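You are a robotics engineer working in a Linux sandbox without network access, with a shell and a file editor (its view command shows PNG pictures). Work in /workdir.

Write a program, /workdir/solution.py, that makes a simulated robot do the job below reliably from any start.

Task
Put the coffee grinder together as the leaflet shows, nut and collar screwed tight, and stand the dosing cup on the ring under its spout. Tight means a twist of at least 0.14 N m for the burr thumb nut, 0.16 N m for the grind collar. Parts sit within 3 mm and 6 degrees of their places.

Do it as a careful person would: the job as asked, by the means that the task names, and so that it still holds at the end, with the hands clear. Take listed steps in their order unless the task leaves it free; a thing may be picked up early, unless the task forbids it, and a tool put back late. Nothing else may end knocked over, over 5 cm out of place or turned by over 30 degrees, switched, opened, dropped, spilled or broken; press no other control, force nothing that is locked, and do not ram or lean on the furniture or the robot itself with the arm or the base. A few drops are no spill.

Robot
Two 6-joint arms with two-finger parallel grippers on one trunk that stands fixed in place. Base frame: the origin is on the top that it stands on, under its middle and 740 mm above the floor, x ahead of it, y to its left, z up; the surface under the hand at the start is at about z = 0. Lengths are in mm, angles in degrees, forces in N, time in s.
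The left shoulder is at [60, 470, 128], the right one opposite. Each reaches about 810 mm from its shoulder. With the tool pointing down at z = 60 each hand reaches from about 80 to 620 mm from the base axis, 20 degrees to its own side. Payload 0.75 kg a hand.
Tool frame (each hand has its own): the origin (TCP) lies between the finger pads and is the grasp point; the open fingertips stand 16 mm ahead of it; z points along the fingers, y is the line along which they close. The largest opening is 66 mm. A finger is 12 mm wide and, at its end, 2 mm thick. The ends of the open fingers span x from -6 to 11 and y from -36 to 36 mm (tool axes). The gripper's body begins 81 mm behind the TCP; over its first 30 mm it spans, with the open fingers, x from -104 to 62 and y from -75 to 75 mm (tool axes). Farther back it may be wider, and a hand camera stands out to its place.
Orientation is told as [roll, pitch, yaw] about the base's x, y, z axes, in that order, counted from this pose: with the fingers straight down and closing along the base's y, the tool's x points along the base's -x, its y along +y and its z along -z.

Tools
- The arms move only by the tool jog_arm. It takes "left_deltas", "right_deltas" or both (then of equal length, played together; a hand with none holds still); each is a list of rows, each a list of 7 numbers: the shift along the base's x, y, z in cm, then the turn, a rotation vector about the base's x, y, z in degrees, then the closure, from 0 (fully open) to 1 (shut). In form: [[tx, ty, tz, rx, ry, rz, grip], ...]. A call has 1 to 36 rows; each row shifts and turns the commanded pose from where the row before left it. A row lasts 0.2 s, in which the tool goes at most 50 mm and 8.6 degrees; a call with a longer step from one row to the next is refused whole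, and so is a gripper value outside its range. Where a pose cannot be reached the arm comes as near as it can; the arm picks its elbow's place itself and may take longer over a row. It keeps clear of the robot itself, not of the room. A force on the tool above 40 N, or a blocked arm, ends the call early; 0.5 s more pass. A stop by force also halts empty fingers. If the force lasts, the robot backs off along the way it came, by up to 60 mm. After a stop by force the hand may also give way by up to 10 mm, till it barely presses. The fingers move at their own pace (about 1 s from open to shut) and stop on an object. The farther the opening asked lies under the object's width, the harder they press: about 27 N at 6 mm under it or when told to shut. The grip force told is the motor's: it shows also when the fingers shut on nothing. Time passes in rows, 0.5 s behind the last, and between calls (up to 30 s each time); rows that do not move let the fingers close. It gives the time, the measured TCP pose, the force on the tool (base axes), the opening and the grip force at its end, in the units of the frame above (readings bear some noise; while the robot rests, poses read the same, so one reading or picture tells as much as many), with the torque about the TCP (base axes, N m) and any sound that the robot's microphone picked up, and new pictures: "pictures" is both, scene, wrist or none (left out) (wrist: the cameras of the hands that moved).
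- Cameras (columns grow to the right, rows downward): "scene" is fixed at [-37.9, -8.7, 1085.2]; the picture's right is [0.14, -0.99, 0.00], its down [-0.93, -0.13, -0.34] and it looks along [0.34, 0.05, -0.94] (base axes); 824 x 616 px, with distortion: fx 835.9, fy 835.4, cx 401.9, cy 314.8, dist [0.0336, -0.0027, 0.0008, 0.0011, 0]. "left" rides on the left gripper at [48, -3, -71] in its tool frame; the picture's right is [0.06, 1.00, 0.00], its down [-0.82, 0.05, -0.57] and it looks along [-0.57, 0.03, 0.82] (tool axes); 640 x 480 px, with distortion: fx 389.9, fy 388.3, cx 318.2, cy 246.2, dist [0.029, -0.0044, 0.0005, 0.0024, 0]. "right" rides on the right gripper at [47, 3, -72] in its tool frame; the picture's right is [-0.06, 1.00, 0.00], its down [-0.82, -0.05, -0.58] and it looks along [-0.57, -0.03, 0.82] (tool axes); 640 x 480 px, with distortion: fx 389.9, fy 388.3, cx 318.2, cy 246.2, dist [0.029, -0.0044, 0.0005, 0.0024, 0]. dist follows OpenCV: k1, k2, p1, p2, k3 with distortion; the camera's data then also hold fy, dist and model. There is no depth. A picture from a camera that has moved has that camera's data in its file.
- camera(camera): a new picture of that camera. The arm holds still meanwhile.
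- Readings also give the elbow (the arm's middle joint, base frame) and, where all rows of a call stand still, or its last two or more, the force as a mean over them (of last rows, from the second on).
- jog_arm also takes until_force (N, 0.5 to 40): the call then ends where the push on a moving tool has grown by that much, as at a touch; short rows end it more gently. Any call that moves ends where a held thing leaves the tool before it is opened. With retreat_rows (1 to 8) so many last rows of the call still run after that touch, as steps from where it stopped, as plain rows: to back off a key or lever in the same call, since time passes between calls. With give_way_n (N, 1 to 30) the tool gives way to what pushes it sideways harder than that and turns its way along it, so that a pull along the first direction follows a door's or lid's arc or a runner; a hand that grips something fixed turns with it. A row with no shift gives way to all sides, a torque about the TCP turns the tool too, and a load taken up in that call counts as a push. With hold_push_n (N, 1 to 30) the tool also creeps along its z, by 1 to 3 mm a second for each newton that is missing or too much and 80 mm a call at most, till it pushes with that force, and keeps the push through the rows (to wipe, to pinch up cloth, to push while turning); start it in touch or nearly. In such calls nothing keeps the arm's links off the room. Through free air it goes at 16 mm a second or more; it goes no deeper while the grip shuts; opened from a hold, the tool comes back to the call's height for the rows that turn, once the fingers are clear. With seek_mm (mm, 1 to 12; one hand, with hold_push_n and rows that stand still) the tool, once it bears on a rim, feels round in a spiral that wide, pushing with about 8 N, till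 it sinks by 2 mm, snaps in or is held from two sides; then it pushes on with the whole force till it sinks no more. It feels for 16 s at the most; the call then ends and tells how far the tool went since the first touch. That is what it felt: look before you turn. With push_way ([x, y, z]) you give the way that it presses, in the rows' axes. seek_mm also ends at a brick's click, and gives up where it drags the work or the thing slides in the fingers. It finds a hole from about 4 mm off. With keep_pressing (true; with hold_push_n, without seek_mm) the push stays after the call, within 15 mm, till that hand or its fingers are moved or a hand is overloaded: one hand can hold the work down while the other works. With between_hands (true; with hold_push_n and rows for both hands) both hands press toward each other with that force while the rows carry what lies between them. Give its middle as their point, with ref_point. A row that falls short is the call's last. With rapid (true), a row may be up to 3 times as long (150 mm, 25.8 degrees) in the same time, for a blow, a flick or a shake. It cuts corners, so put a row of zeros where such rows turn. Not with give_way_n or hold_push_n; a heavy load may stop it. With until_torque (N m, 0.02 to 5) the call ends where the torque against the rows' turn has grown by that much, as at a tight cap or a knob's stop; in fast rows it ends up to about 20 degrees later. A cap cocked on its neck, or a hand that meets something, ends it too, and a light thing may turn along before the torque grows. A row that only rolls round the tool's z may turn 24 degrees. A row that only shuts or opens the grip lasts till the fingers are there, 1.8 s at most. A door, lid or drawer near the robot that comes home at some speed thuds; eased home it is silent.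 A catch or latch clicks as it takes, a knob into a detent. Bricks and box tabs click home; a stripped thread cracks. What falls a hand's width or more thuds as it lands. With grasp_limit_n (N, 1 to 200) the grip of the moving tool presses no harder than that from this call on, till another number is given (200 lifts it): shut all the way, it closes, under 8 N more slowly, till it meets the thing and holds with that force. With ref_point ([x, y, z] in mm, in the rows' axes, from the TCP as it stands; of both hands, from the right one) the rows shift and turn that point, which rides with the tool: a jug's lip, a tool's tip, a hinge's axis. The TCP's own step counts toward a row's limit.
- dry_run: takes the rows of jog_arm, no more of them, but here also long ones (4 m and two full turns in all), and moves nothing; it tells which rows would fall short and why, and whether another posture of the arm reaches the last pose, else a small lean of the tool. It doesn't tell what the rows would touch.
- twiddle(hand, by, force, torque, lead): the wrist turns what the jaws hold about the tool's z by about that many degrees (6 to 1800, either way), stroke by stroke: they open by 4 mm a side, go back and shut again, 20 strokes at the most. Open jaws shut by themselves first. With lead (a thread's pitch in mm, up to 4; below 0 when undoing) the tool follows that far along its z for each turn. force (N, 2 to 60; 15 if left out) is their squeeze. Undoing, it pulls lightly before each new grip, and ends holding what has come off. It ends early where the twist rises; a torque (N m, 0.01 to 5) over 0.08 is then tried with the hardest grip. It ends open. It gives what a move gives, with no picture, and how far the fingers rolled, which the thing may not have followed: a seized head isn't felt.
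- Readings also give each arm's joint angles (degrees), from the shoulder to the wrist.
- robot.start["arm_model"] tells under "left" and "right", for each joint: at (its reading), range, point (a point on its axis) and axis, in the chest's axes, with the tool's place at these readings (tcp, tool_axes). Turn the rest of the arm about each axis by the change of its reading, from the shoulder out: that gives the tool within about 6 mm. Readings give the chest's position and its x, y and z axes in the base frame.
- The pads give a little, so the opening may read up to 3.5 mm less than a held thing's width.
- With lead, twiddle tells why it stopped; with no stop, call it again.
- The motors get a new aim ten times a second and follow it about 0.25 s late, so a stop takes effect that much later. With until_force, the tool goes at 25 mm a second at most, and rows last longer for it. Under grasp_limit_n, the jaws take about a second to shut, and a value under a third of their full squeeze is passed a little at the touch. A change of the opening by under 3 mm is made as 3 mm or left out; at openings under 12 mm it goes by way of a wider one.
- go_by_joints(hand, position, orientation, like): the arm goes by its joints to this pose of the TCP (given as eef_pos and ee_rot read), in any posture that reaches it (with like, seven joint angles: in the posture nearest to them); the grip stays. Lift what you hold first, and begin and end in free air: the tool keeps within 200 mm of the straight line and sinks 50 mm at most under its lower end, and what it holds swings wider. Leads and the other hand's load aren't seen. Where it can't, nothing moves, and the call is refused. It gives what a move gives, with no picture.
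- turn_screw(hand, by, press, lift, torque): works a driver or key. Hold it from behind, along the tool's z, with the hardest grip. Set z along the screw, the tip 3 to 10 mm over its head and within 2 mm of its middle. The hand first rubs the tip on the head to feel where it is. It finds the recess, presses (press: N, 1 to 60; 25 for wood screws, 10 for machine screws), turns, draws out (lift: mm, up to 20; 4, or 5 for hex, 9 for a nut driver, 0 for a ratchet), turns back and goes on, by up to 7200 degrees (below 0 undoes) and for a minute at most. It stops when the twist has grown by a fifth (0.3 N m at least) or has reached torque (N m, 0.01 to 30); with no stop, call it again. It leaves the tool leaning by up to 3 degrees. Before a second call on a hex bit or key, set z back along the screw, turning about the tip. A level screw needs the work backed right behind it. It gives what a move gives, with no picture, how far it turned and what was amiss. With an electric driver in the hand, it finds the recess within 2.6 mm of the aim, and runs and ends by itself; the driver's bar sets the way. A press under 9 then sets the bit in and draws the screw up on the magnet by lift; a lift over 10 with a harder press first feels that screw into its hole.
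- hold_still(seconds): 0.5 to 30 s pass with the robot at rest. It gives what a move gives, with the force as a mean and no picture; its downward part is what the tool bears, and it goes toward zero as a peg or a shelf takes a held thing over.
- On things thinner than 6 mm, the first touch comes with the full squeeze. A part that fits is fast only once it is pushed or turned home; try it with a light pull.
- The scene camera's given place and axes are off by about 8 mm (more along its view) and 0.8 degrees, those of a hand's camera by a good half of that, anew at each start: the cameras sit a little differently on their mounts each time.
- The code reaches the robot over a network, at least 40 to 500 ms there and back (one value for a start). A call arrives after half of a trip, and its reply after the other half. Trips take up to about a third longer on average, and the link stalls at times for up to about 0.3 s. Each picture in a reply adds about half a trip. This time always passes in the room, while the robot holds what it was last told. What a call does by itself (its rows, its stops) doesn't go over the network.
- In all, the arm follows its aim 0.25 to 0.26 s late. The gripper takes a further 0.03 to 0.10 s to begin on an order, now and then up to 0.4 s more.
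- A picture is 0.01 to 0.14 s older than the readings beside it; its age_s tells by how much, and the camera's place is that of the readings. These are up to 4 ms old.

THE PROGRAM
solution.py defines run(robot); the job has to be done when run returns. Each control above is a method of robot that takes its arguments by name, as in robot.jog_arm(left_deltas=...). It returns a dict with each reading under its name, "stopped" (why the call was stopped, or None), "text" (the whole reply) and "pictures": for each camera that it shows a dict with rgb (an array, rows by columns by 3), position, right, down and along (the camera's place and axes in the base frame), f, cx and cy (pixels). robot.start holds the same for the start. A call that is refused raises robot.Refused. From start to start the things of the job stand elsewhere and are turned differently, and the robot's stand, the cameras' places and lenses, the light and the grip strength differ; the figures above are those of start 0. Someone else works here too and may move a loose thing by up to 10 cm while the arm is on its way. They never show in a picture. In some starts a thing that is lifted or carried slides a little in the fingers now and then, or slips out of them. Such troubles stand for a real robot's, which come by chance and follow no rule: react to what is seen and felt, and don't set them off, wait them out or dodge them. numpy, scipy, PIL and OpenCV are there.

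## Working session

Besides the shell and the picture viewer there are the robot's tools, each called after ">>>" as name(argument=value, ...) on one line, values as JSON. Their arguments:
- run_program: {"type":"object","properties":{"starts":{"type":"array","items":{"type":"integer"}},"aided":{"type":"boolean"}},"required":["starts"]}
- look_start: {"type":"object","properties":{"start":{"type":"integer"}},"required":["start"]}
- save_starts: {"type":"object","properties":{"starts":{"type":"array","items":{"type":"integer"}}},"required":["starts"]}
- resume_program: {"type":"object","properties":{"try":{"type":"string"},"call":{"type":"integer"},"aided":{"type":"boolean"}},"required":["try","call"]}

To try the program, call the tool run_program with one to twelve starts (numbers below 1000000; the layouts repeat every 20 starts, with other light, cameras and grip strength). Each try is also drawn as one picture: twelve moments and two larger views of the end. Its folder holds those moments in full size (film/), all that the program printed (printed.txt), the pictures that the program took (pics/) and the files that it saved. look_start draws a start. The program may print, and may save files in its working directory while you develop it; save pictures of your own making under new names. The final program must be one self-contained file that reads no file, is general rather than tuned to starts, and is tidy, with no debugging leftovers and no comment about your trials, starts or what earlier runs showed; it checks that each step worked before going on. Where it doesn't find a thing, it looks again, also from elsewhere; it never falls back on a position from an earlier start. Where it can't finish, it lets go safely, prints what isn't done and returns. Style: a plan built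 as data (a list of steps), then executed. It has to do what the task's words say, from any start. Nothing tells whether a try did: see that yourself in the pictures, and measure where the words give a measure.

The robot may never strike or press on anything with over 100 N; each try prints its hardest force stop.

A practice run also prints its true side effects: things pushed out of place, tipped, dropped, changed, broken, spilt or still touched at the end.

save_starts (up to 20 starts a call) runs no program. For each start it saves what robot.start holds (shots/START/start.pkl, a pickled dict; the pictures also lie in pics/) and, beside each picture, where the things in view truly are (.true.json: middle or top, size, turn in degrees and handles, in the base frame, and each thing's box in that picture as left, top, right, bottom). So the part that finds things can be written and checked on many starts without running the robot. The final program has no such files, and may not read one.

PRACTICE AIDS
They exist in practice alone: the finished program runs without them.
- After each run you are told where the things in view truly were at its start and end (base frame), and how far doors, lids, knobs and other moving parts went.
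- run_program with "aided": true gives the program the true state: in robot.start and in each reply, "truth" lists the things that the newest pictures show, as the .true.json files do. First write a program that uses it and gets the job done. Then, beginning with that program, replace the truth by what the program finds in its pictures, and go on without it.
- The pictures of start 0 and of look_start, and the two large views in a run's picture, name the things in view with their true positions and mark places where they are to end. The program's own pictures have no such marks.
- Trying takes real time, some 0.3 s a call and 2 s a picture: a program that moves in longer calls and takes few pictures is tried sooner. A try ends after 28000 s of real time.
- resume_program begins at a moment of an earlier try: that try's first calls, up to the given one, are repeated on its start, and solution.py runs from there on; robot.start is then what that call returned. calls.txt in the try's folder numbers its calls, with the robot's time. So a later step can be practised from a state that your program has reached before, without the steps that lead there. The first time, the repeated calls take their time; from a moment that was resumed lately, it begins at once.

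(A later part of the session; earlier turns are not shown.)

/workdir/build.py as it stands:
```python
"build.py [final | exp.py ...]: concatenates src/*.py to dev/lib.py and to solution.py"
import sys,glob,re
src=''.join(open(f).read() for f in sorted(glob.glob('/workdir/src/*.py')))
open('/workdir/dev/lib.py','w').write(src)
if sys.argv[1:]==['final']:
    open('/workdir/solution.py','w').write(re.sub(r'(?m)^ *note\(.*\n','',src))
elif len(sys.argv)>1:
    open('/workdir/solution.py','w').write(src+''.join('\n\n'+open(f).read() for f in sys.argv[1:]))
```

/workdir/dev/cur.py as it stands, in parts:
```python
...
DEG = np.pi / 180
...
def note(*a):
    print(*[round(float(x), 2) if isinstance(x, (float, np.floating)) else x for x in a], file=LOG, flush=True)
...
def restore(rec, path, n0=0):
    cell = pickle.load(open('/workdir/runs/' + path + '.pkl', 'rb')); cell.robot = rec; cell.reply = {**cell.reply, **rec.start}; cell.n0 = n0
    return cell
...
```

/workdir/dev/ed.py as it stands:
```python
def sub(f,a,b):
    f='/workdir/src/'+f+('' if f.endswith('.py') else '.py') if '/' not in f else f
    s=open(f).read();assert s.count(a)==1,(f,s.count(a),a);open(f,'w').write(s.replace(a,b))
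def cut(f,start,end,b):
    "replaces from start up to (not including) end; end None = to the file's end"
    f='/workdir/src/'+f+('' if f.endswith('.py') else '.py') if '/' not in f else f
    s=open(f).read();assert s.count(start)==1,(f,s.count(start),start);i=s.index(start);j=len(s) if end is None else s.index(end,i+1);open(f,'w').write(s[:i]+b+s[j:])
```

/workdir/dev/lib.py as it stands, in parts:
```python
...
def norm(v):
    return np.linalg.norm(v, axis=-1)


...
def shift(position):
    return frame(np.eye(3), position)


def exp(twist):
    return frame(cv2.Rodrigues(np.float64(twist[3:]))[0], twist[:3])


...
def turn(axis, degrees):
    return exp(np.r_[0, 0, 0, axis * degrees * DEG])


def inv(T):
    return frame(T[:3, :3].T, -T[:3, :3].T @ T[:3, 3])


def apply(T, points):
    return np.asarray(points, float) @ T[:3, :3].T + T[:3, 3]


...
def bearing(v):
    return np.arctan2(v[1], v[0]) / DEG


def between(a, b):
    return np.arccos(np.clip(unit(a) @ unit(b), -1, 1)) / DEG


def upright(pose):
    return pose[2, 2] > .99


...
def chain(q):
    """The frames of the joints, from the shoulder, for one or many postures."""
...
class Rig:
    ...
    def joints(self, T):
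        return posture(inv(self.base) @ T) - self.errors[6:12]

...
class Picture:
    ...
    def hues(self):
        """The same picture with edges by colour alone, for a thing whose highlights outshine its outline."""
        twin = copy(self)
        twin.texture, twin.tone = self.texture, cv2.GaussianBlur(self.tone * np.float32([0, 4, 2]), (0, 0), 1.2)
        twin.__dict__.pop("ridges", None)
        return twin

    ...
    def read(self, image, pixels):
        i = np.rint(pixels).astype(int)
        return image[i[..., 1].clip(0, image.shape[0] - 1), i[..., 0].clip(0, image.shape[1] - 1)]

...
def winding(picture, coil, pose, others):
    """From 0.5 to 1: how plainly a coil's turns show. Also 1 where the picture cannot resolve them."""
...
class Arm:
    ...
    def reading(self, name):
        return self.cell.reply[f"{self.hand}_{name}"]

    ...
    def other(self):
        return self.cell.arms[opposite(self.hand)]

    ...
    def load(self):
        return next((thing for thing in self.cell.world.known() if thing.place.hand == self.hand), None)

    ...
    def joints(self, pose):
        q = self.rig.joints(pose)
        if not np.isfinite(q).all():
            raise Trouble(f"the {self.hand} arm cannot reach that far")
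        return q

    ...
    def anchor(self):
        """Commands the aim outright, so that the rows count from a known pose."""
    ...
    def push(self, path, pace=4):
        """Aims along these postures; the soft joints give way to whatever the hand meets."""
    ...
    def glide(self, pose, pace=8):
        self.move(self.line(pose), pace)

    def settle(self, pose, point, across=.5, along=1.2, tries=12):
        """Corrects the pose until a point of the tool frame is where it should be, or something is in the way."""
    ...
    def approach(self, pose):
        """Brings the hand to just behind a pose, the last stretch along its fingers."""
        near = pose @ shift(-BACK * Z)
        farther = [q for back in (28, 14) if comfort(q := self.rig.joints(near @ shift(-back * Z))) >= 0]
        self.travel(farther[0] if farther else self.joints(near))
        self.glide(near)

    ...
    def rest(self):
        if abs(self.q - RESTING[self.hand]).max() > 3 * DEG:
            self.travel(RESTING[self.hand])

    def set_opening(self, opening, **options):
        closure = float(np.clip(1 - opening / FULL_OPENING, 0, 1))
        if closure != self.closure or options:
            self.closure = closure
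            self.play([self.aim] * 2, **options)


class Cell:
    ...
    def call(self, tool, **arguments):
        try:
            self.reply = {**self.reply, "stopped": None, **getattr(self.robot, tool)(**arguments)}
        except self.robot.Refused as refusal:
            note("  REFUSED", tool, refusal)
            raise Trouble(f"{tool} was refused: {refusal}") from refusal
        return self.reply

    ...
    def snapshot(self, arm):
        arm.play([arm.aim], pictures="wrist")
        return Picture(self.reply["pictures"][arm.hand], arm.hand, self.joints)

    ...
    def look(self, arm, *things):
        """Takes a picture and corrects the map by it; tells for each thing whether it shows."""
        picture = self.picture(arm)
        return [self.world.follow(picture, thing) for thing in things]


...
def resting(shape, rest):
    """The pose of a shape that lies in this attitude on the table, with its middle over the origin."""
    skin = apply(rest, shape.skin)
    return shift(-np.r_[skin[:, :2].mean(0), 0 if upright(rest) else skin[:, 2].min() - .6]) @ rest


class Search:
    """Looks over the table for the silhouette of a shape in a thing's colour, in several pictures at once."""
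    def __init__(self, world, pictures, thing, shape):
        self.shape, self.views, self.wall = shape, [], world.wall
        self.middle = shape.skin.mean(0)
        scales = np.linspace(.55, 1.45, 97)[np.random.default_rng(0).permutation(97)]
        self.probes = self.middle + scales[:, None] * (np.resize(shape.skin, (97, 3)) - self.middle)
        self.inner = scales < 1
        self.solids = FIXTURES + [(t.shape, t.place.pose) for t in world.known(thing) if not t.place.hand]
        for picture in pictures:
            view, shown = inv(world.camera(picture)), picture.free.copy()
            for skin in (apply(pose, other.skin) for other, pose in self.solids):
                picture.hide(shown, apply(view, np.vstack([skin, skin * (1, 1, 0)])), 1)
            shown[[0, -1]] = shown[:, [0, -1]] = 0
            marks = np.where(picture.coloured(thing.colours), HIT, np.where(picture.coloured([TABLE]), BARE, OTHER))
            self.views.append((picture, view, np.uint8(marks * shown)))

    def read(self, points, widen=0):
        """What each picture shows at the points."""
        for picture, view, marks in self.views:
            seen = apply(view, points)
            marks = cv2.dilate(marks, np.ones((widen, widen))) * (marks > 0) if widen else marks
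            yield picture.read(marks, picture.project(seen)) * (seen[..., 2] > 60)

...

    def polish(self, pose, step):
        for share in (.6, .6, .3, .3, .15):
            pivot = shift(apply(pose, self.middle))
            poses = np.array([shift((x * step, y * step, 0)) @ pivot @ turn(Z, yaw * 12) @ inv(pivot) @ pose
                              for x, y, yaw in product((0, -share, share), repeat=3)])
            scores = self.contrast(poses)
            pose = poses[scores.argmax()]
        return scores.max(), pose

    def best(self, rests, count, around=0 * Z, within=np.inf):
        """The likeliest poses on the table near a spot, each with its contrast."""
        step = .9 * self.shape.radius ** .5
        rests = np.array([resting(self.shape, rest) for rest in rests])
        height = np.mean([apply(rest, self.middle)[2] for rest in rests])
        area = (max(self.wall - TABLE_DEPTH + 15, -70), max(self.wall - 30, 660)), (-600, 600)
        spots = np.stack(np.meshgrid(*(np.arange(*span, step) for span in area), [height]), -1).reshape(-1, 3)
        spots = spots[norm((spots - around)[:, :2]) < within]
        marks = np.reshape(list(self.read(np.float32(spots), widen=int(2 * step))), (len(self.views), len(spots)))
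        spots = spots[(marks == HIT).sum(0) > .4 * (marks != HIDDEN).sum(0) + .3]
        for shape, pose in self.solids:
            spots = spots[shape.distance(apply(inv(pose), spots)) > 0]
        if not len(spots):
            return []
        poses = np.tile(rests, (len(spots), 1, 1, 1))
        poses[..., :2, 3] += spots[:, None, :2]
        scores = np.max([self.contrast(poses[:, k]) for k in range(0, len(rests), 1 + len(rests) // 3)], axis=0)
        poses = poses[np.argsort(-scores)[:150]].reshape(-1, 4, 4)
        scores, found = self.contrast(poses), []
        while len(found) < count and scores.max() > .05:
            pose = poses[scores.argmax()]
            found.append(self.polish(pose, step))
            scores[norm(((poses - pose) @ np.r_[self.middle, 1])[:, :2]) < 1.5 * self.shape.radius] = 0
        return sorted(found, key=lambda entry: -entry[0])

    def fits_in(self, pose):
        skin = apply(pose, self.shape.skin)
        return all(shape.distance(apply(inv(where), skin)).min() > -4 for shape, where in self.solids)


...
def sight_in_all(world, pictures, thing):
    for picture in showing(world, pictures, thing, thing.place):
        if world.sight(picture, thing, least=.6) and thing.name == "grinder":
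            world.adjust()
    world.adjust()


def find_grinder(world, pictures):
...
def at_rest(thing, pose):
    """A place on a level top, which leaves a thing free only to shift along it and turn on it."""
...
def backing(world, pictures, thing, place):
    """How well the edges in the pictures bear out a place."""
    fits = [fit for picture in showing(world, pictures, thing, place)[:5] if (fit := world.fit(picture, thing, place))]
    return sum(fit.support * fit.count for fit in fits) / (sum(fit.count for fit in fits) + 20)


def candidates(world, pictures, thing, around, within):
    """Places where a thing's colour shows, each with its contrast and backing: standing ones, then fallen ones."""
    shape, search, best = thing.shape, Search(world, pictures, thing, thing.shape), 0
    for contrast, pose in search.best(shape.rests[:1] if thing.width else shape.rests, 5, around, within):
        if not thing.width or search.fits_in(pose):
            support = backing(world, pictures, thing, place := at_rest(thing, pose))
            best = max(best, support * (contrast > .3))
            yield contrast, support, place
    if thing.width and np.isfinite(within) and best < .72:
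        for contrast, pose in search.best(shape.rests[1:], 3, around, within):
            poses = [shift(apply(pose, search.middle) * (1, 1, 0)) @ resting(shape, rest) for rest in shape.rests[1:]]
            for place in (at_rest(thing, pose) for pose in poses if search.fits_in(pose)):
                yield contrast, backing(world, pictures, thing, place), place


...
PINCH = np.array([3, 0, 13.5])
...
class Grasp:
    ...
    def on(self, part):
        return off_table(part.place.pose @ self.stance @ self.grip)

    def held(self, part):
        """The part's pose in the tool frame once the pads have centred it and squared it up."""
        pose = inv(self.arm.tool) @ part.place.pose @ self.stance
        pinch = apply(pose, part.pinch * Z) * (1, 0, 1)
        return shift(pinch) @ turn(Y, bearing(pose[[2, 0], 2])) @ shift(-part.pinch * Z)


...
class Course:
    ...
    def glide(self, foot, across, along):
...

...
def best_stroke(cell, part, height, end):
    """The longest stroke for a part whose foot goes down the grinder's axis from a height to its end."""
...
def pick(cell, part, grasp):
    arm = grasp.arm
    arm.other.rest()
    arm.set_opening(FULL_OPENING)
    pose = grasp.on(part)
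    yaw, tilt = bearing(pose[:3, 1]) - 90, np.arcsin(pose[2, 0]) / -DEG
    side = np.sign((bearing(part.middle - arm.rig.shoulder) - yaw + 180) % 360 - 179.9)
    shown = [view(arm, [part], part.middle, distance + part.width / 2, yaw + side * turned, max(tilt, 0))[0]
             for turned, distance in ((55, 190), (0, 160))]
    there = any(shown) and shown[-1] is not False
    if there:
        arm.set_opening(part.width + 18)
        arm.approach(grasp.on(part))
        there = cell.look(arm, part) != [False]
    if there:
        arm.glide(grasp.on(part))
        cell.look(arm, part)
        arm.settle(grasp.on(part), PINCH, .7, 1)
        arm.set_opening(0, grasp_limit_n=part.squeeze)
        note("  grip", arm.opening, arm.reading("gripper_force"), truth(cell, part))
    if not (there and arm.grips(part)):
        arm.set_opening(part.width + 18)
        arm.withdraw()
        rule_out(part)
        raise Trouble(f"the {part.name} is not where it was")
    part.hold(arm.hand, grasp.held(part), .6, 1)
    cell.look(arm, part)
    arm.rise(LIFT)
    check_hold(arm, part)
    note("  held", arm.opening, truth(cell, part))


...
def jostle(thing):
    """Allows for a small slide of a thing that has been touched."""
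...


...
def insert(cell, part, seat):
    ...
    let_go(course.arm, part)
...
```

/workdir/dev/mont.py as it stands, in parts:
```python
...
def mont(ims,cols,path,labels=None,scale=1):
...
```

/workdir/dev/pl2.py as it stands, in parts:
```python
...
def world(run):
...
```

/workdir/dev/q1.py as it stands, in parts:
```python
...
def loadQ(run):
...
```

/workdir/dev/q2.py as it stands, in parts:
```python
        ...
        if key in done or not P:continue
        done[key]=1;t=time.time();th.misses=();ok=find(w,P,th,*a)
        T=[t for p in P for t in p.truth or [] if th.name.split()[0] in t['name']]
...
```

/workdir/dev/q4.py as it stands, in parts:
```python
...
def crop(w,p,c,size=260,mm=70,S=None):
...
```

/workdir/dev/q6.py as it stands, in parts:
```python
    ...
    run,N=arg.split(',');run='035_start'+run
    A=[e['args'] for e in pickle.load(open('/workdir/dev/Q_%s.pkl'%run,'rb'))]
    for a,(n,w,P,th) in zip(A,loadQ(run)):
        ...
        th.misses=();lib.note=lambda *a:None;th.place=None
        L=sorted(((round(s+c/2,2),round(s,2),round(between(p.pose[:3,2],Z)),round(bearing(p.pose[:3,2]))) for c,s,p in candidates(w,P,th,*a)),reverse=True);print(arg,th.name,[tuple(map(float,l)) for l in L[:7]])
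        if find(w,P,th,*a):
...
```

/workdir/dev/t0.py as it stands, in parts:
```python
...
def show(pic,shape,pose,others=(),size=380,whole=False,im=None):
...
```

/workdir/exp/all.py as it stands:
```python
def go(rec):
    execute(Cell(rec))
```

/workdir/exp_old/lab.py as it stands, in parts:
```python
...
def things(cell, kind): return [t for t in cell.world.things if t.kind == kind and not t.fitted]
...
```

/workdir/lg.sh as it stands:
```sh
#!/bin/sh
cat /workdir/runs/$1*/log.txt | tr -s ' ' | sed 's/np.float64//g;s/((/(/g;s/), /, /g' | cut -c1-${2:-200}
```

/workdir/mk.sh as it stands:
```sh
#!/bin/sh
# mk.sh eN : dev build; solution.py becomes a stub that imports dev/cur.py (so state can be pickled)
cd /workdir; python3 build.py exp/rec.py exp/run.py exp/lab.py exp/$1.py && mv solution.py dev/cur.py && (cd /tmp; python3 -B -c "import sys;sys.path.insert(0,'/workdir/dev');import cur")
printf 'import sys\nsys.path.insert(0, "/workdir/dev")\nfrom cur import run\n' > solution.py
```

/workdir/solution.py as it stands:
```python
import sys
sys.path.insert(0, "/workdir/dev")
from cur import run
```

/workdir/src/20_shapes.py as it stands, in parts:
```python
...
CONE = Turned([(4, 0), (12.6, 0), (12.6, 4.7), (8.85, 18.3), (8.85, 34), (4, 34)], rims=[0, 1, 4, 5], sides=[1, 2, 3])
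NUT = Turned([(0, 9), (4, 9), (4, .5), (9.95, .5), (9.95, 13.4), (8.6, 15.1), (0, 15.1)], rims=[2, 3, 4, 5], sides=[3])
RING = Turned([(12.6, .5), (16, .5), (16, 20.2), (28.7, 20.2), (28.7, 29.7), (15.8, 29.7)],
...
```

View /workdir/pics/a.png

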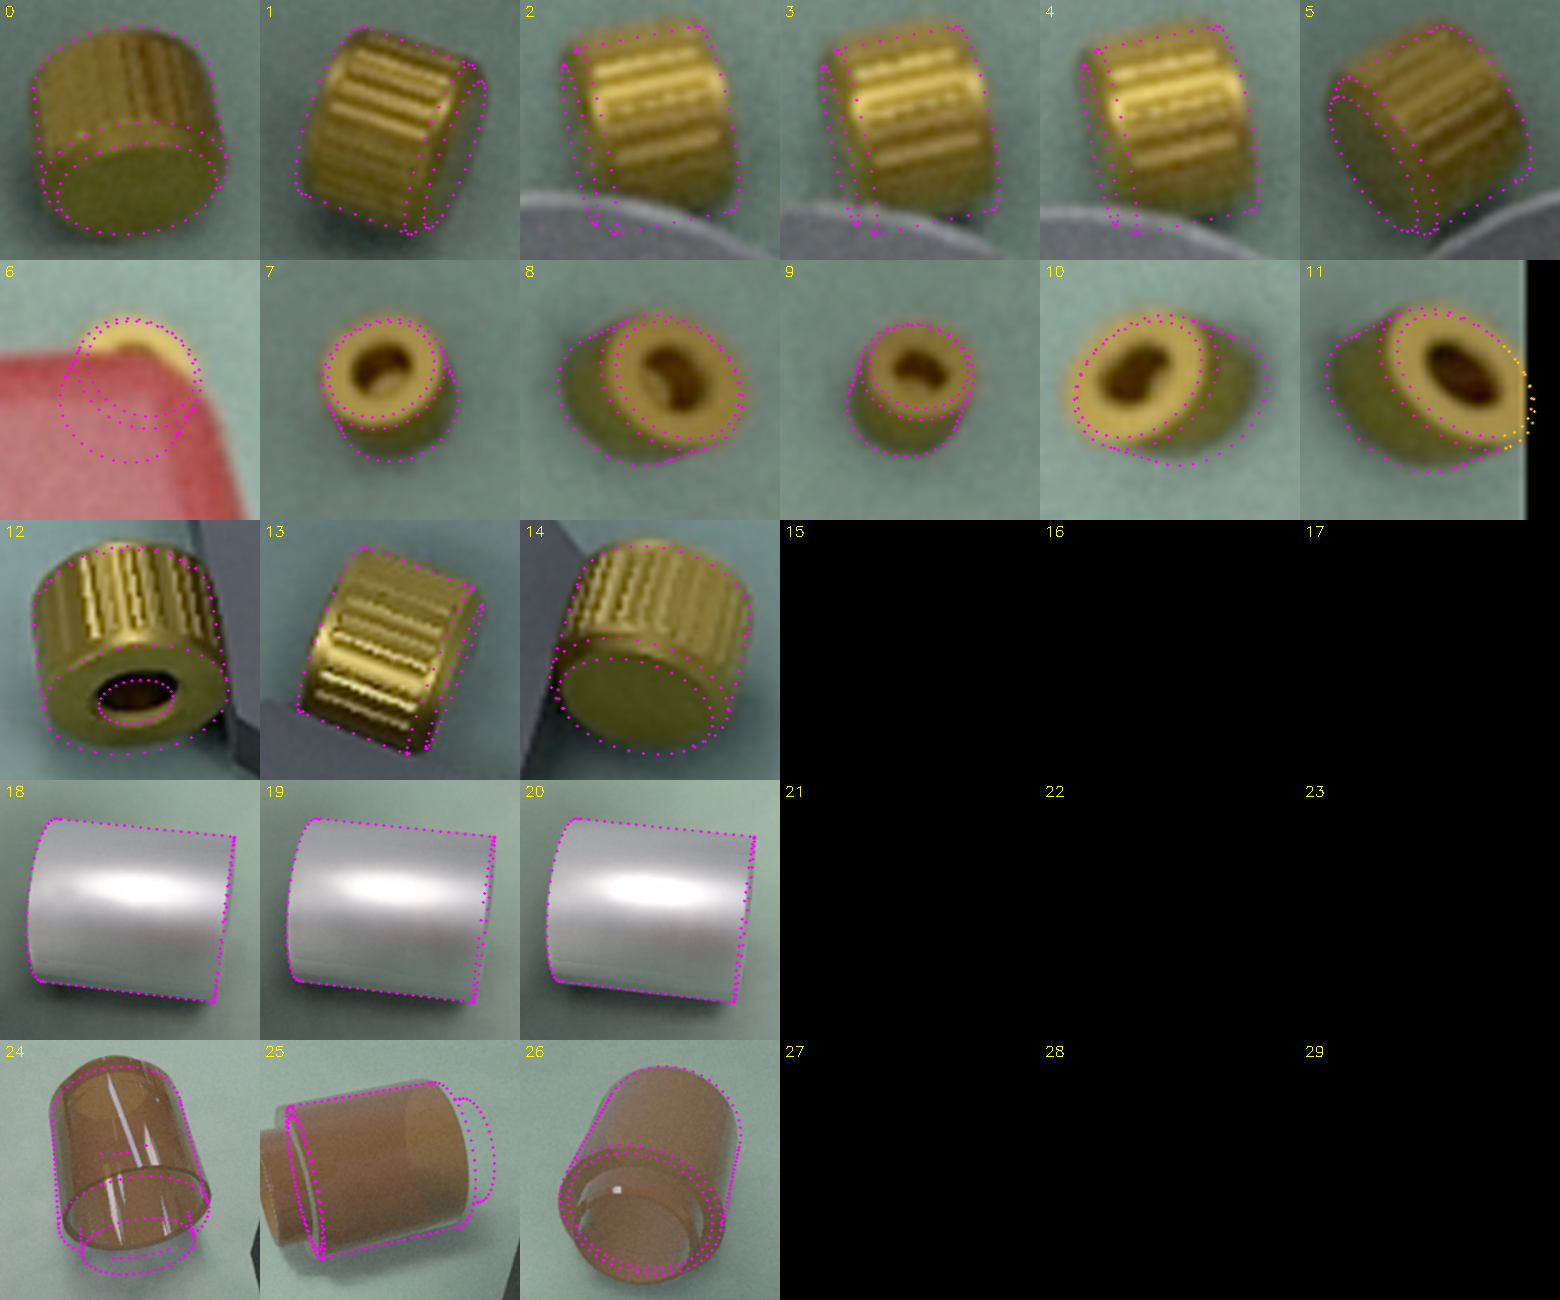

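```bash
cd /workdir; python3 - <<'E'
import sys;sys.path.insert(0,'/workdir/dev')
from ed import *
sub('20_shapes','(0, 9), (4, 9), (4, .5)','(0, 9), (4.4, 9), (4.4, .5)')
sub('30_vision','np.float32([0, 4, 2])','np.float32([0, 7, 3])')
cut('55_finding','    def polish(self','    def best(self','''    def polish(self, pose, twist):
        for share in (.6, .6, .3, .3, .15):
            pivot = shift(apply(pose, self.middle))
            poses = np.array([shift((x * self.step, y * self.step, 0)) @ pivot @ turn(Z, yaw * twist) @ inv(pivot) @ pose
                              for x, y, yaw in product((0, -share, share), repeat=3)])
            scores = self.contrast(poses)
            pose = poses[scores.argmax()]
        return scores.max(), pose

''')
sub('55_finding','''        step = .9 * self.shape.radius ** .5
''','')
sub('55_finding','self.middle = shape.skin.mean(0)\n','self.middle, self.step = shape.skin.mean(0), .9 * shape.radius ** .5\n')
sub('55_finding','np.arange(*span, step)','np.arange(*span, self.step)')
sub('55_finding','int(2 * step)','int(2 * self.step)')
sub('55_finding','self.polish(pose, step)','self.polish(pose, 12)')
cut('55_finding','def candidates(',None,'''def candidates(search, thing, around, within):
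    """Poses at which a thing's colour shows, with their contrasts; a part within range may have fallen over."""
    shape = thing.shape
    if not thing.width:
        return search.best(shape.rests, 5, around, within)
    found = search.best(shape.rests[:1], 5, around, within)
    for contrast, pose in search.best(shape.rests[1:], 3, around, within) if np.isfinite(within) else ():
        spot = shift(apply(pose, search.middle) * (1, 1, 0))
        found += [(contrast, search.polish(spot @ resting(shape, rest), 0)[1]) for rest in shape.rests[1:]]
    return [(contrast, pose) for contrast, pose in found if search.fits_in(pose)]


def find(world, pictures, thing, around=0 * Z, within=np.inf):
    """Seeks a thing on the table, within a range of a spot, and enters it in the map."""
    axis, thing.place, verdicts = thing.place.pose[:3, 2] if thing.place else Z, None, []
    if thing.name == "grinder":
        return find_grinder(world, pictures)
    for contrast, pose in candidates(Search(world, pictures, thing, thing.shape), thing, around, within):
        place = at_rest(thing, pose)
        support = backing(world, pictures, thing, place)
        misses = sum(norm(apply(pose, thing.shape.centre) - spot) < 12 for spot in thing.misses)
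        if support > .5 + .03 * misses ** 2 or not thing.width and contrast > .25:
            note("    ", thing.name, contrast, pose[:3, 3], pose[:3, 2], support, misses)
            verdicts.append((support + contrast / 2 - .1 * misses + .03 * pose[:3, 2] @ axis, place))
    if verdicts:
        thing.place = max(verdicts, key=itemgetter(0))[1]
        sight_in_all(world, pictures, thing)
    return bool(verdicts)
''')
sub('70_skills','''        arm.glide(grasp.on(part))
        cell.look(arm, part)
        arm.settle(grasp.on(part), PINCH, .7, 1)
''','''        arm.glide(hover @ grasp.on(part))
        cell.look(arm, part)
        arm.settle(hover @ grasp.on(part), PINCH, .7, 1)
        if fallen:
            arm.push([arm.joints(grasp.on(part))])
''')
sub('70_skills','''    pose = grasp.on(part)
''','''    pose, fallen = grasp.on(part), not upright(part.place.pose)
    hover = shift(4 * fallen * Z)
''')
sub('70_skills','grasp.held(part), .6, 1)','grasp.held(part), .6 + fallen, 1)')
sub('/workdir/dev/q6.py','''(round(s+c/2,2),round(s,2),round(between(p.pose[:3,2],Z)),round(bearing(p.pose[:3,2]))) for c,s,p in candidates(w,P,th,*a)''','''(round((s:=backing(w,P,th,at_rest(th,p)))+c/2,2),round(s,2),round(between(p[:3,2],Z)),round(bearing(p[:3,2]))) for c,p in candidates(Search(w,P,th,th.shape),th,*a)''')
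E
python3 build.py; cd dev; export OMP_NUM_THREADS=1; sed -i 's/th.misses=();ok=/th.misses=();th.place=None;ok=/' q2.py; (python3 q2.py 035_start81 035_start82 035_start83 > /tmp/a.txt 2>&1 &  python3 q2.py 035_start84 035_start87 035_start91 > /tmp/b.txt 2>&1; wait); cat /tmp/a.txt /tmp/b.txt | grep -v " 1000 .*spring" | awk '{print}' | grep "spring\|nut\|hopper\|cup\|found" | cut -c1-90
```

```text
81 99 6 spring 1 180 [-2.9 -0.5  0.1] tilt 90 90 yaw 101 11.0 sup 0.75 1.6
81 113 6 spring 1 40 [-2.9 -0.8  0.1] tilt 90 90 yaw 100 11.0 sup 0.64 1.8
035_start81 256 3 spring 2 180 found False 12 0.0
81 294 18 spring 2 1000 [-2.4 -1.   0. ] tilt 90 90 yaw -8 -102.0 sup 0.74 2.6
81 300 3 spring 2 40 [ 1.4 -2.6  0.1] tilt 90 90 yaw 167 -102.0 sup 0.59 1.1
81 406 6 spring 3 180 [-2.1 -0.5  0.1] tilt 90 90 yaw 90 179.0 sup 0.70 1.7
81 413 3 spring 3 40 [-2.4 -3.8  0.1] tilt 90 90 yaw 88 179.0 sup 0.62 1.1
81 463 18 spring 3 1000 [-2.7 -1.9  0.1] tilt 90 90 yaw 88 179.0 sup 0.67 2.9
82 100 6 spring 1 180 [-6.  -0.4  0.1] tilt 90 90 yaw 90 1.0 sup 0.64 2.3
82 107 3 spring 1 40 [-5.9 -0.3 -0. ] tilt 90 90 yaw 92 1.0 sup 0.58 1.2
82 151 18 spring 1 1000 [-5.7  1.  -0. ] tilt 90 90 yaw 91 1.0 sup 0.67 2.9
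82 800 6 spring 2 180 [-8.   2.6  0. ] tilt 90 90 yaw 76 168.0 sup 0.65 2.1
82 806 3 spring 2 40 [-6.8  6.1  0. ] tilt 90 90 yaw 78 168.0 sup 0.60 1.2
82 868 3 spring 3 180 [-8.6  4.8  0. ] tilt 90 90 yaw 26 -65.0 sup 0.65 1.7
82 874 3 spring 3 40 [-7.8  3.5 -0. ] tilt 90 90 yaw 93 1.0 sup 0.64 1.1
83 99 6 spring 1 180 [-3.  -0.9  0. ] tilt 90 90 yaw 103 11.0 sup 0.69 1.5
83 106 3 spring 1 40 [-1.9 -4.7  0. ] tilt 90 90 yaw 101 11.0 sup 0.50 1.1
83 207 6 spring 2 180 [-4.8 -5.3  0.1] tilt 90 90 yaw 93 -176.0 sup 0.67 2.2
83 213 3 spring 2 40 [-5.2 -1.9  0. ] tilt 90 90 yaw 93 -176.0 sup 0.57 1.2
83 301 6 spring 3 180 [-3.3 -2.1 -0.2] tilt 0 180 yaw -124 -62.0 sup 0.66 2.2
83 315 6 spring 3 40 [-3.6 -2.4 -0.1] tilt 0 180 yaw 17 -62.0 sup 0.66 2.1
83 562 6 thumb nut 180 [-3.4 -2.9  0.2] tilt 90 90 yaw 131 -138.0 sup 0.74 3.5
83 576 6 thumb nut 40 [-4.4 -4.3 -0. ] tilt 90 90 yaw 126 -138.0 sup 0.67 3.1
83 780 18 thumb nut 1000 [-3.7 -1.2  0.1] tilt 180 180 yaw 11 148.0 sup 0.81 3.4
84 101 6 spring 1 180 [3.2 3.7 0.1] tilt 90 90 yaw 95 -175.0 sup 0.73 1.8
84 108 3 spring 1 40 [4.3 1.2 0.1] tilt 90 90 yaw 96 -175.0 sup 0.62 1.1
84 179 6 spring 2 180 [2.8 3.4 0.1] tilt 90 90 yaw 72 -18.0 sup 0.72 1.7
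035_start84 186 3 spring 2 40 found False 12 0.9
84 258 6 spring 3 180 [3.1 6.1 0.1] tilt 90 90 yaw 34 126.0 sup 0.73 3.8
84 265 3 spring 3 40 [4.8 5.4 0. ] tilt 90 90 yaw 38 126.0 sup 0.68 1.0
84 414 3 thumb nut 180 [4.2 5.9 0.3] tilt 90 88 yaw -135 -51.0 sup 0.76 1.4
84 420 3 thumb nut 40 [4.2 5.9 0.3] tilt 90 88 yaw -135 -51.0 sup 0.75 1.8
84 488 18 thumb nut 1000 [3.8 5.7 0.2] tilt 90 88 yaw -133 -51.0 sup 0.61 1.7
87 98 6 spring 1 180 [ 3.9 -3.9  0.1] tilt 90 90 yaw 92 -177.0 sup 0.68 1.6
87 112 6 spring 1 40 [ 3.5 -4.   0.2] tilt 90 90 yaw 92 -177.0 sup 0.69 2.2
87 182 6 spring 2 180 [ 3.5 -1.7  0.1] tilt 90 90 yaw 72 -18.0 sup 0.66 1.9
87 196 6 spring 2 40 [ 3.2 -1.8  0.1] tilt 90 90 yaw 74 -18.0 sup 0.60 2.0
87 261 3 spring 3 180 [ 4.8 -1.4  0. ] tilt 90 90 yaw 94 3.0 sup 0.65 1.3
87 267 3 spring 3 40 [ 5.2 -3.5  0. ] tilt 90 90 yaw 94 3.0 sup 0.64 1.1
87 480 6 thumb nut 180 [ 3.5 -1.8 -0.4] tilt 0 0 yaw -140 71.0 sup 0.76 7.6
87 487 3 thumb nut 40 [ 3.4 -1.7 -0.3] tilt 0 0 yaw 10 71.0 sup 0.77 2.1
87 1157 3 hopper 180 [ 4.1 -2.6 -0.6] tilt 90 90 yaw -42 48.0 sup 0.69 3.9
87 1196 18 hopper 1000 [ 3.3 -3.1 -0.6] tilt 90 90 yaw -42 48.0 sup 0.70 12.9
87 1202 3 hopper 40 [ 4.6 -3.2 -0.6] tilt 90 90 yaw -42 48.0 sup 0.70 4.2
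87 1350 6 cup 180 [ 3.7 -2.  -0.3] tilt 90 90 yaw 45 135.0 sup 0.66 6.0
87 1357 3 cup 40 [ 3.6 -2.5  0. ] tilt 89 90 yaw -136 135.0 sup 0.64 3.5
91 100 6 spring 1 180 [-4.3 -4.1  0.1] tilt 90 90 yaw 175 86.0 sup 0.64 1.8
91 114 6 spring 1 40 [-5.1 -3.4  0.1] tilt 90 90 yaw -4 86.0 sup 0.63 1.8
91 218 6 spring 2 180 [-2.8 -4.2  0.1] tilt 90 90 yaw 125 32.0 sup 0.65 2.3
91 225 3 spring 2 40 [-1.6 -5.6 -0. ] tilt 90 90 yaw 121 32.0 sup 0.58 1.4
91 350 6 spring 3 180 [-3.3 -3.3  0.1] tilt 90 90 yaw 154 -113.0 sup 0.71 5.0
91 357 3 spring 3 40 [-1.7 -4.3  0. ] tilt 90 90 yaw 158 -113.0 sup 0.58 1.4
```

```bash
cd /workdir/dev; export OMP_NUM_THREADS=1; cat > q7.py <<'E'
from q4 import *
ims=[];lib.note=lambda *a:None
for arg in sys.argv[1:]:
    run,N=arg.split(',');run='035_start'+run
    A=[e['args'] for e in pickle.load(open('/workdir/dev/Q_%s.pkl'%run,'rb'))]
    for a,(n,w,P,th) in zip(A,loadQ(run)):
        if n!=int(N):continue
        th.place=None;L=candidates(Search(w,P,th,th.shape),th,*a);L=[(backing(w,P,th,at_rest(th,p))+c/2,c,p) for c,p in L if not upright(p)];s,c,p=max(L,key=lambda e:e[0]);pl=at_rest(th,p)
        F=[(q,w.fit(q,th,pl)) for q in P]
        print(arg,round(s-c/2,2),round(c,2),[(round(f.support/(wd:=winding(q,th.shape,f.pose,[])),2),round(wd,2),f.count) for q,f in F if f])
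        ims+=[show(q,th.shape,f.pose,size=200) if f else crop(w,q,apply(p,th.shape.centre),200) for q,f in F]
        break
mont(ims,6,'/workdir/pics/a.png')
E
python3 q7.py 84,186 83,106 81,300 91,357 | sed 's/np.float64//g'
```

```text
84,186 0.49 0.46 [((0.63), (0.79), 56), ((0.64), 1, 56), ((0.52), 1, 56)]
83,106 0.6 0.49 [((0.73), 1, 56), ((0.73), 1, 56), ((0.57), 1, 56)]
81,300 0.63 0.43 [((0.74), 1, 56), ((0.77), 1, 56), ((0.68), (0.88), 54)]
91,357 0.58 0.52 [((0.63), 1, 56), ((0.82), 1, 56), ((0.51), 1, 56)]
```

View /workdir/pics/a.png

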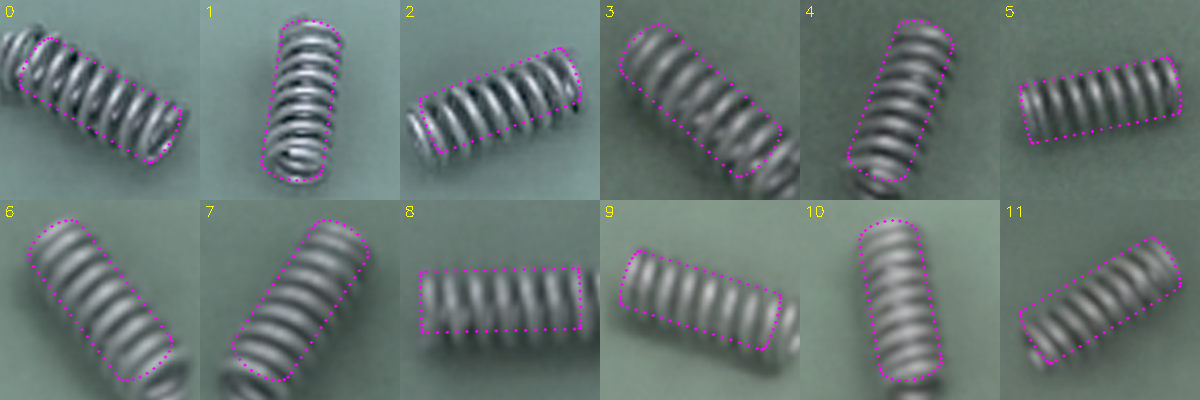

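```bash
cd /workdir; python3 - <<'E'
import sys;sys.path.insert(0,'/workdir/dev')
from ed import *
sub('55_finding','if support > .5 + .03 * misses ** 2 or','if support + max(contrast - .4, 0) > .5 + .03 * misses ** 2 or')
sub('30_vision','np.float32([0, 7, 3]), (0, 0), 1.2)','np.float32([0, 8, 3]), (0, 0), 1.5)')
E
python3 build.py; cd dev; OMP_NUM_THREADS=1 python3 q7.py 84,186 83,106 81,300 91,357 | sed 's/np.float64//g'; cd ..; python3 build.py final; wc solution.py; python3 -m pyflakes solution.py; python3 -m pycodestyle --max-line-length=120 solution.py | head -20; awk 'length>120{print FILENAME": "FNR": "length}' solution.py; python3 -c "import ast;ast.parse(open('solution.py').read())"; grep -n "note\|truth" solution.py; cat exp/rec.py exp/run.py exp/all.py | head -90
```

```text
84,186 0.46 0.46 [((0.58), (0.63), 56), ((0.66), 1, 56), ((0.51), 1, 56)]
83,106 0.61 0.49 [((0.74), 1, 56), ((0.74), 1, 56), ((0.56), 1, 56)]
81,300 0.65 0.43 [((0.76), 1, 56), ((0.78), 1, 56), ((0.69), (0.91), 54)]
91,357 0.57 0.52 [((0.69), (0.85), 56), ((0.82), 1, 56), ((0.5), 1, 56)]
 2165 11899 97684 solution.py
solution.py: 390: 123
solution.py: 663: 127
solution.py: 1298: 121
2119:    """After a mishap: notes what has left a hand."""
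import os
os.environ["OMP_NUM_THREADS"] = "1"
import sys, pickle, time, traceback, os
np.set_printoptions(precision=2, suppress=True, linewidth=200)
cv2.setNumThreads(1)
LOG = open("log.txt", "w")
def note(*a):
    print(*[round(float(x), 2) if isinstance(x, (float, np.floating)) else x for x in a], file=LOG, flush=True)
class Recorder:
    def __init__(s, robot):
        s.robot, s.start, s.Refused, s.t0, s.n, s.file = robot, robot.start, robot.Refused, time.time(), 0, open("log.pkl", "wb")
        pickle.dump(s.start, s.file)
    def __getattr__(s, name):
        def f(**kw):
            t = time.time(); r = getattr(s.robot, name)(**kw); s.n += 1
            q = dict(r); q["pictures"] = {k: dict(v, rgb=None) for k, v in (r.get("pictures") or {}).items()}
            pickle.dump(dict(n=s.n, name=name, kw=kw, r=q, real=time.time() - t), s.file); s.file.flush()
            return r
        return f
    def save(s): s.file.close()
KIND = {"burr spring": "spring", "cone burr": "cone", "burr thumb nut": "nut", "ring burr": "ring", "grind collar": "collar", "bean hopper": "hopper", "hopper lid": "lid", "dosing cup": "cup"}
KIND = {"burr spring": "spring", "cone burr": "cone", "burr thumb nut": "nut", "ring burr": "ring", "grind collar": "collar", "bean hopper": "hopper", "hopper lid": "lid", "dosing cup": "cup"}
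def run(robot):
    rec = Recorder(robot)
    try:
        go(rec)
    except Exception:
        note(traceback.format_exc()); print(traceback.format_exc()[-400:])
    finally:
        note("real", time.time() - rec.t0, "calls", rec.n); rec.save()
def go(rec):
    execute(Cell(rec))
python3.13: No module named pyflakes
python3.13: No module named pycodestyle
```

```bash
cd /workdir; cat > dev/c7.py <<'E'
"twist in the last nut strokes"
import sys,glob,re,numpy as np
for d in sorted(sum((glob.glob('/workdir/runs/%s*'%a) for a in sys.argv[1:]),[])):
    t=open(d+'/log.txt').read()
    out=[]
    for name in ('thumb nut tight','collar tight'):
        if name not in t:continue
        s=t[t.index(name):];s=s[:s.index('\n==')] if '\n==' in s else s
        B=[np.array(m.split(),float) for m in re.findall(r'BITE \[([^\]]*)\]',s)]
        F=re.findall(r'stroke \S+ \[[^\]]*\] (\S+) (\S+)',s);S=re.findall(r'STROKE (\w+) (\S+) (\S+)',s)
        out.append('%s %s F%s n%d '%(name[:5],S[-1][1:] if S else '',F[-1][1] if F else '',len(F))+' '.join('%.3f/%.2f'%(np.mean(b[-5:]),b.max()) for b in B))
    print(d[-2:],' | '.join(out).replace("'",''))
E
python3 dev/c7.py 033 034
```

```text
46 
47 
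48 
49 
66 thumb (0.0, 280) F26.3 n9 0.104/0.16 0.132/0.18 | colla  F n0 
67 thumb (0.0, 280) F21.0 n9 0.098/0.18 0.086/0.16 | colla (0.0, 280) F21.2 n5 0.250/0.27 0.400/0.52
68 thumb (0.0, 280) F33.0 n9 0.170/0.27 0.177/0.21 | colla (0.0, 280) F32.8 n5 0.425/0.58 0.640/0.64
69 thumb (0.0, 280) F32.7 n9 0.154/0.26 0.168/0.25 | colla (0.0, 280) F32.3 n5 0.305/0.37 0.600/0.60
71 thumb (0.0, 280) F30.2 n9 0.132/0.18 0.120/0.14 | colla (0.0, 280) F29.5 n5 0.245/0.27 0.545/0.81
72 thumb (0.0, 280) F33.5 n9 0.126/0.25 0.176/0.26 | colla (0.0, 280) F32.9 n5 0.275/0.32 0.450/0.45
73 thumb  F n0  | colla (52.0, 120) F28.2 n10 0.245/0.28 0.340/0.40
76 thumb (0.0, 280) F32.5 n9 0.138/0.20 0.142/0.18 | colla (0.0, 280) F31.4 n5 0.255/0.30 0.260/0.28
77 thumb (36.0, 128) F24.5 n19 0.080/0.12 0.078/0.14 | colla (36.0, 120) F23.3 n11 0.315/0.41 0.365/0.50
78 thumb (0.0, 280) F32.9 n9 0.166/0.28 0.230/0.25 | colla (0.0, 280) F32.5 n5 0.250/0.27 0.635/0.99
79 thumb (0.0, 280) F32.1 n9 0.172/0.26 0.148/0.25 | colla (0.0, 280) F32.1 n5 0.240/0.26 0.550/0.55
```

```bash
cd /workdir; for r in 67 77 78; do echo "## $r"; ./lg.sh 034_start$r 420 | awk '/thumb nut tight/{f=1} /set the ring/{f=0} f' | grep "rises\|BITE\|stroke\|^ T:\|confirm" | tail -9 | sed 's/0\.0/.0/g; s/0\./\./g; s/  */ /g' | cut -c1-260; done; grep -l "twiddle" exp/*.py exp_old/*.py; cat exp/lab.py | head -40
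```

```text
## 67
 rises [-.09 .01 .01 . -.01 -.01 . -.01 -.01 . .03 .06 .01 -.01 .04 .01 .01 .04 -.02 . -.02 . -.02 . .04 . -.03 -.04 .07 . .03 -.01 -.05
 stroke 162.62 [ .06 .93 171.88] 19.2 21.0 T: inG true [ .4 -.8 169. ] est [ -.3 -.1 17.2] tilt 0 yaw -173.0
 T: inG true [ .4 -.8 169. ] est [ -.3 -.1 169.3] tilt 0 yaw -173.0
 BITE [ .07 .01 .04 .07 .14 .1 .08 -.01 .18]
 stroke 161.8 [ .08 .08 17.54] 18.9 21.0 T: inG true [ .4 -.8 168. ] est [ -.3 -.1 169.3] tilt 0 yaw 58.0
 T: inG true [ .4 -.8 168. ] est [ -.4 -.1 168.8] tilt 0 yaw 58.0
 BITE [.02 .09 .07 .14 .16 .04 .07 .04 .12]
 stroke 161.28 [ -.36 -.34 169.45] 18.9 21.0 T: inG true [ .4 -.8 168. ] est [ -.4 -.1 168.8] tilt 0 yaw 57.0
 confirm thumb nut True [ .13 -.04 .13] .36 T: inG true [ .4 -.8 168. ] est [ .1 . 168.7] tilt 0 yaw 57.0
## 77
 rises [ .06 .01 -.02 -.08 -.02 .05 .04 .04 .12 .11 .04 .04 .07 .1 .05 .07]
 stroke 161.16 [ -6.98 3.23 17.2 ] 18.3 24.8 T: inG true [ -.3 -1.3 168. ] est [ . .1 168.7] tilt 0 yaw 91.0
 T: inG true [ -.3 -1.3 168. ] est [ -. .1 168.6] tilt 0 yaw 91.0
 BITE [.12 .11 .04 .04 .07 .1 .05 .07 .11]
 stroke 161.03 [ -.27 .64 169.88] 18.9 24.6 T: inG true [ -.3 -1.3 168. ] est [ -. .1 168.6] tilt 0 yaw 91.0
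 T: inG true [ -.3 -1.3 168. ] est [ -. -. 168.6] tilt 0 yaw 91.0
 BITE [.02 .08 .14 .1 .14 .12 .03 .03 .07]
 stroke 161.07 [ -1. -2.17 168.17] 18.9 24.5 T: inG true [ -.3 -1.3 168. ] est [ -. -. 168.6] tilt 0 yaw 91.0
 confirm thumb nut True [ . .15 -.08] .5 T: inG true [ -.3 -1.3 168. ] est [ . .2 168.5] tilt 0 yaw 91.0
## 78
 rises [ . .04 .06 .03 .01 .03 -. .02 -.01 .06 .03 .01 . .01 .01 .03 .01 -.01 -.01 . -.01 -.02 .02 -.02 -.01 .03 .01 .02 .02 .04 -.02 -. .
 stroke 162.34 [ .3 -.29 171.67] 18.9 32.8 T: inG true [ .4 -.9 169. ] est [ .5 . 169.9] tilt 0 yaw -35.0
 T: inG true [ .4 -.9 169. ] est [ .5 .1 169. ] tilt 0 yaw -35.0
 BITE [ . .01 -.05 -.05 .05 .22 .28 .15 .13]
 stroke 161.4 [ -.32 -.39 17.64] 18.9 33.4 T: inG true [ .4 -.9 168. ] est [ .5 .1 169. ] tilt 0 yaw -158.0
 T: inG true [ .4 -.9 168. ] est [ .4 .1 168.7] tilt 0 yaw -158.0
 BITE [.25 .25 .19]
 stroke 161.12 [ -.05 .4 17.26] 18.9 32.9 T: inG true [ .4 -.9 168. ] est [ .4 .1 168.7] tilt 0 yaw -159.0
 confirm thumb nut True [ .6 .02 -.04] .7 T: inG true [ .4 -.9 168. ] est [ .6 -.1 168.5] tilt 0 yaw -159.0
exp/e1.py
exp_old/e4.py
exp_old/e5.py
def KD(th): return 'block' if 'block' in th.name else 'nut' if 'nut' in th.name else th.name.split()[0]
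def gpose(t): return shift([*t['centre'][:2], 0]) @ turn(Z, t['yaw']) @ shift([0, 29, 0])
def truth(cell, thing):
    T = [t for t in cell.reply.get('truth') or [] if KIND.get(t['name']) == KD(thing)]
    if not T or not thing.place: return ''
    c = apply(cell.world.pose(thing.place, cell.joints), thing.shape.centre); t = min(T, key=lambda t: norm(c - t['centre']))
    g = [t for t in cell.reply['truth'] if t['name'] == 'coffee grinder']; G = cell.world.grinder.place
    if g and G and norm(c - G.pose[:3, 3]) < 330:
        return 'T: inG true %s est %s tilt %s yaw %s' % (apply(inv(gpose(g[-1])), t['centre']).round(1), apply(inv(G.pose), c).round(1), t['tilt'], t.get('yaw'))
    return 'T: est-true %s tilt %s yaw %s' % ((c - t['centre']).round(1), t['tilt'], t.get('yaw'))
def keep(cell, name):
    r, cell.robot = cell.robot, None; reply = cell.reply; cell.reply = {**reply, 'pictures': {}}
    pickle.dump(cell, open(name + '.pkl', 'wb')); cell.robot, cell.reply = r, reply; note('KEPT', name, 'call', r.n + getattr(cell, 'n0', 0), 't', cell.reply['t'])
def restore(rec, path, n0=0):
    cell = pickle.load(open('/workdir/runs/' + path + '.pkl', 'rb')); cell.robot = rec; cell.reply = {**cell.reply, **rec.start}; cell.n0 = n0
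    return cell
def execute(cell, first=0, last=99):
    for number, step in list(enumerate(PLAN))[first:last]:
        trouble = perform(cell, step)
        if trouble:
            print("Not done", step.task, trouble); break
        keep(cell, 's%d' % (number + 1))
    else: print("done")
    clear_hands(cell)
```

```bash
cd /workdir; for r in 67 77 78; do grep "KEPT s[67]" runs/034_start$r/log.txt; done; cat exp/all.py; cat exp/e1.py | head -70
```

```text
KEPT s6 call 245 t 501.4
KEPT s7 call 526 t 1037.6
KEPT s6 call 223 t 425.6
KEPT s7 call 516 t 972.8
KEPT s6 call 211 t 387.1
KEPT s7 call 511 t 875.8
def go(rec):
    execute(Cell(rec))
def yaw(cell):
    return [t.get('yaw') for t in cell.reply['truth'] if 'nut' in t['name']]
def go(rec):
    cell = restore(rec, '029_start0/s8', 504)
    arm, G, part = cell.arms['right'], cell.world.grinder, cell.world.things['thumb nut']
    st = best_stroke(cell, part, (161, 161)); mid = st.spins[len(st.spins) // 2]
    def tool(spin, pinch=8.5, tilt=0, dx=0, back=0):
        return G.place.pose @ shift(161 * Z) @ turn(Z, mid + spin) @ grip(pinch, tilt) @ shift([dx, 0, -back])
    def stroke(a, b, pinch=8.5, tilt=0, dx=0, mode='cont'):
        arm.set_opening(30)
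        t = lambda s: tool(s, pinch, tilt, dx)
        arm.glide(t(a)); jostle(G); cell.look(arm, G)
        arm.settle(t(a), PINCH, .6, .8); arm.set_opening(0, grasp_limit_n=200)
        w = arm.opening; y0 = yaw(cell); T = []
        z = apply(inv(G.place.pose) @ arm.tool, PINCH)
        if mode == 'slow':
            for s in np.arange(a, b - 1, -8)[1:]:
                arm.push([arm.joints(t(s))], 20); T.append(arm.reading('ft_torque')[2])
        elif mode == 'fast':
            n = int(abs(b - a) / 23); ax = (chain(arm.aim)[-1])[:3, 2] * 23
            cell.call('jog_arm', right_deltas=[[0, 0, 0, *ax, 1.]] * n); arm.aim = arm.aim + [0, 0, 0, 0, 0, n * 23 * DEG]; T.append(arm.reading('ft_torque')[2])
        else:
            arm.push([arm.joints(p) for p in arc(t, (a, b))], 20); T.append(arm.reading('ft_torque')[2])
        note('STROKE', mode, 'pinch', pinch, 'tilt', tilt, 'dx', dx, a, b, 'at', z, 'w', w, arm.opening, 'yaw', y0, yaw(cell), np.array(T), cell.reply.get('sound'))
    arm.set_opening(30)
    arm.glide(tool(0, back=32)); cell.look(arm, G)
    for kw in [dict(), dict(mode='slow'), dict(mode='fast'), dict(pinch=4.5), dict(pinch=1), dict(pinch=-3), dict(pinch=12), dict(dx=3), dict(dx=-3), dict(tilt=20), dict(tilt=20, pinch=3)]:
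        stroke(-20, 20, pinch=4.5)
        stroke(60, -60, **kw)
    stroke(60, -60); stroke(60, -60)
    arm.set_opening(30); arm.glide(tool(0, 5)); arm.settle(tool(0, 5), PINCH, .6, .8)
    r = cell.call('twiddle', hand='right', by=90, force=60, torque=.3); note(r['text'][-600:], yaw(cell))
```

```bash
cd /workdir; cat > exp/e21.py <<'E'
def yaw(cell):
    return [t.get('yaw') for t in cell.reply['truth'] if 'nut' in t['name']]
def go(rec):
    s, n0 = {1038: (67, 526), 973: (77, 516), 876: (78, 511)}[min((1038, 973, 876), key=lambda t: abs(t - rec.start['t']))]
    cell = restore(rec, '034_start%d/s7' % s, n0)
    G, part = cell.world.grinder, cell.world.things['thumb nut']
    G.shape.parts.pop(); 
    st = best_stroke(cell, part, 161, 161); arm = st.arm; mid = st.spins[len(st.spins) // 2]; H = arm.hand
    def tool(spin, pinch=8.5, dx=0, dy=0, rock=0, back=0):
        return G.place.pose @ shift(161 * Z) @ turn(Z, mid + spin) @ shift([dx, dy, pinch]) @ turn(X, rock) @ shift(-8.5 * Z) @ st.grip @ shift([0, 0, -back])
    def take(a, **k):
        arm.set_opening(30); arm.glide(tool(a, **k), 30); jostle(G); cell.look(arm, G)
        arm.settle(tool(a, **k), PINCH, .6, .8); arm.set_opening(0, grasp_limit_n=200)
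    def report(name, T=()):
        w, f = arm.opening, arm.reading('gripper_force'); arm.set_opening(30); cell.snapshot(arm)
        note(name, 'w', w, 'F', f, 'yaw', yaw(cell), np.array(T), cell.reply.get('sound'))
    def steps(poses):
        T = []
        for p in poses: arm.push([arm.joints(p)], 20); T.append(arm.reading('ft_torque')[2])
        return T
    def roll(step, n, **k):
        ax = chain(arm.aim)[-1][:3, 2] * step
        cell.call('jog_arm', **{H + '_deltas': [[0, 0, 0, *ax, 1.]] * n}, **k); arm.aim = arm.aim + [0, 0, 0, 0, 0, n * step * DEG]
        return [arm.reading('ft_torque')[2]]
    arm.other.rest(); arm.set_opening(30); arm.approach(tool(0)); cell.look(arm, G); arm.glide(tool(0)); report('start')
    take(30); report('slow2', steps([tool(a) for a in range(28, -31, -2)]))
    for _ in range(2):
        take(60); arm.push([arm.joints(tool(a)) for a in range(54, -61, -6)], 20); report('cont')
    for _ in range(2):
        take(110); report('fast', roll(23, 9))
    for step, n in ((25, 8), (50, 4), (70, 3)):
        try: take(110); report('rapid%d' % step, roll(step, n, rapid=True))
        except Trouble as e: note(e)
    for rock in (4, -4, 8):
        take(30); report('rock%d' % rock, steps([tool(a, rock=rock) for a in range(24, -31, -6)]))
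    take(30, pinch=4); report('pull', steps([tool(a, pinch=4 + (30 - a) / 4) for a in range(24, -31, -6)]))
    take(30); report('push', steps([tool(a, pinch=8.5 - (30 - a) / 6) for a in range(24, -31, -6)]))
    take(0); arm.set_opening(30)
    r = cell.call('twiddle', hand=H, by=90, force=60, torque=.3); note(r['text'][-300:]); arm.aim, arm.anchored = arm.q, False; arm.anchor(); report('twiddle')
    take(-30); report('undo', steps([tool(a) for a in range(-26, 31, 4)]))
    take(40); L = []
    for a in range(38, -61, -2):
        arm.push([arm.joints(tool(a))], 20); cell.snapshot(arm); L.append((a, yaw(cell), arm.reading('ft_torque')[2], round((arm.aim - arm.q)[5] / DEG, 2), arm.opening))
    for l in L: note('cal', *l)
    report('end')
E
./mk.sh e21
```

```text
(no output)
```

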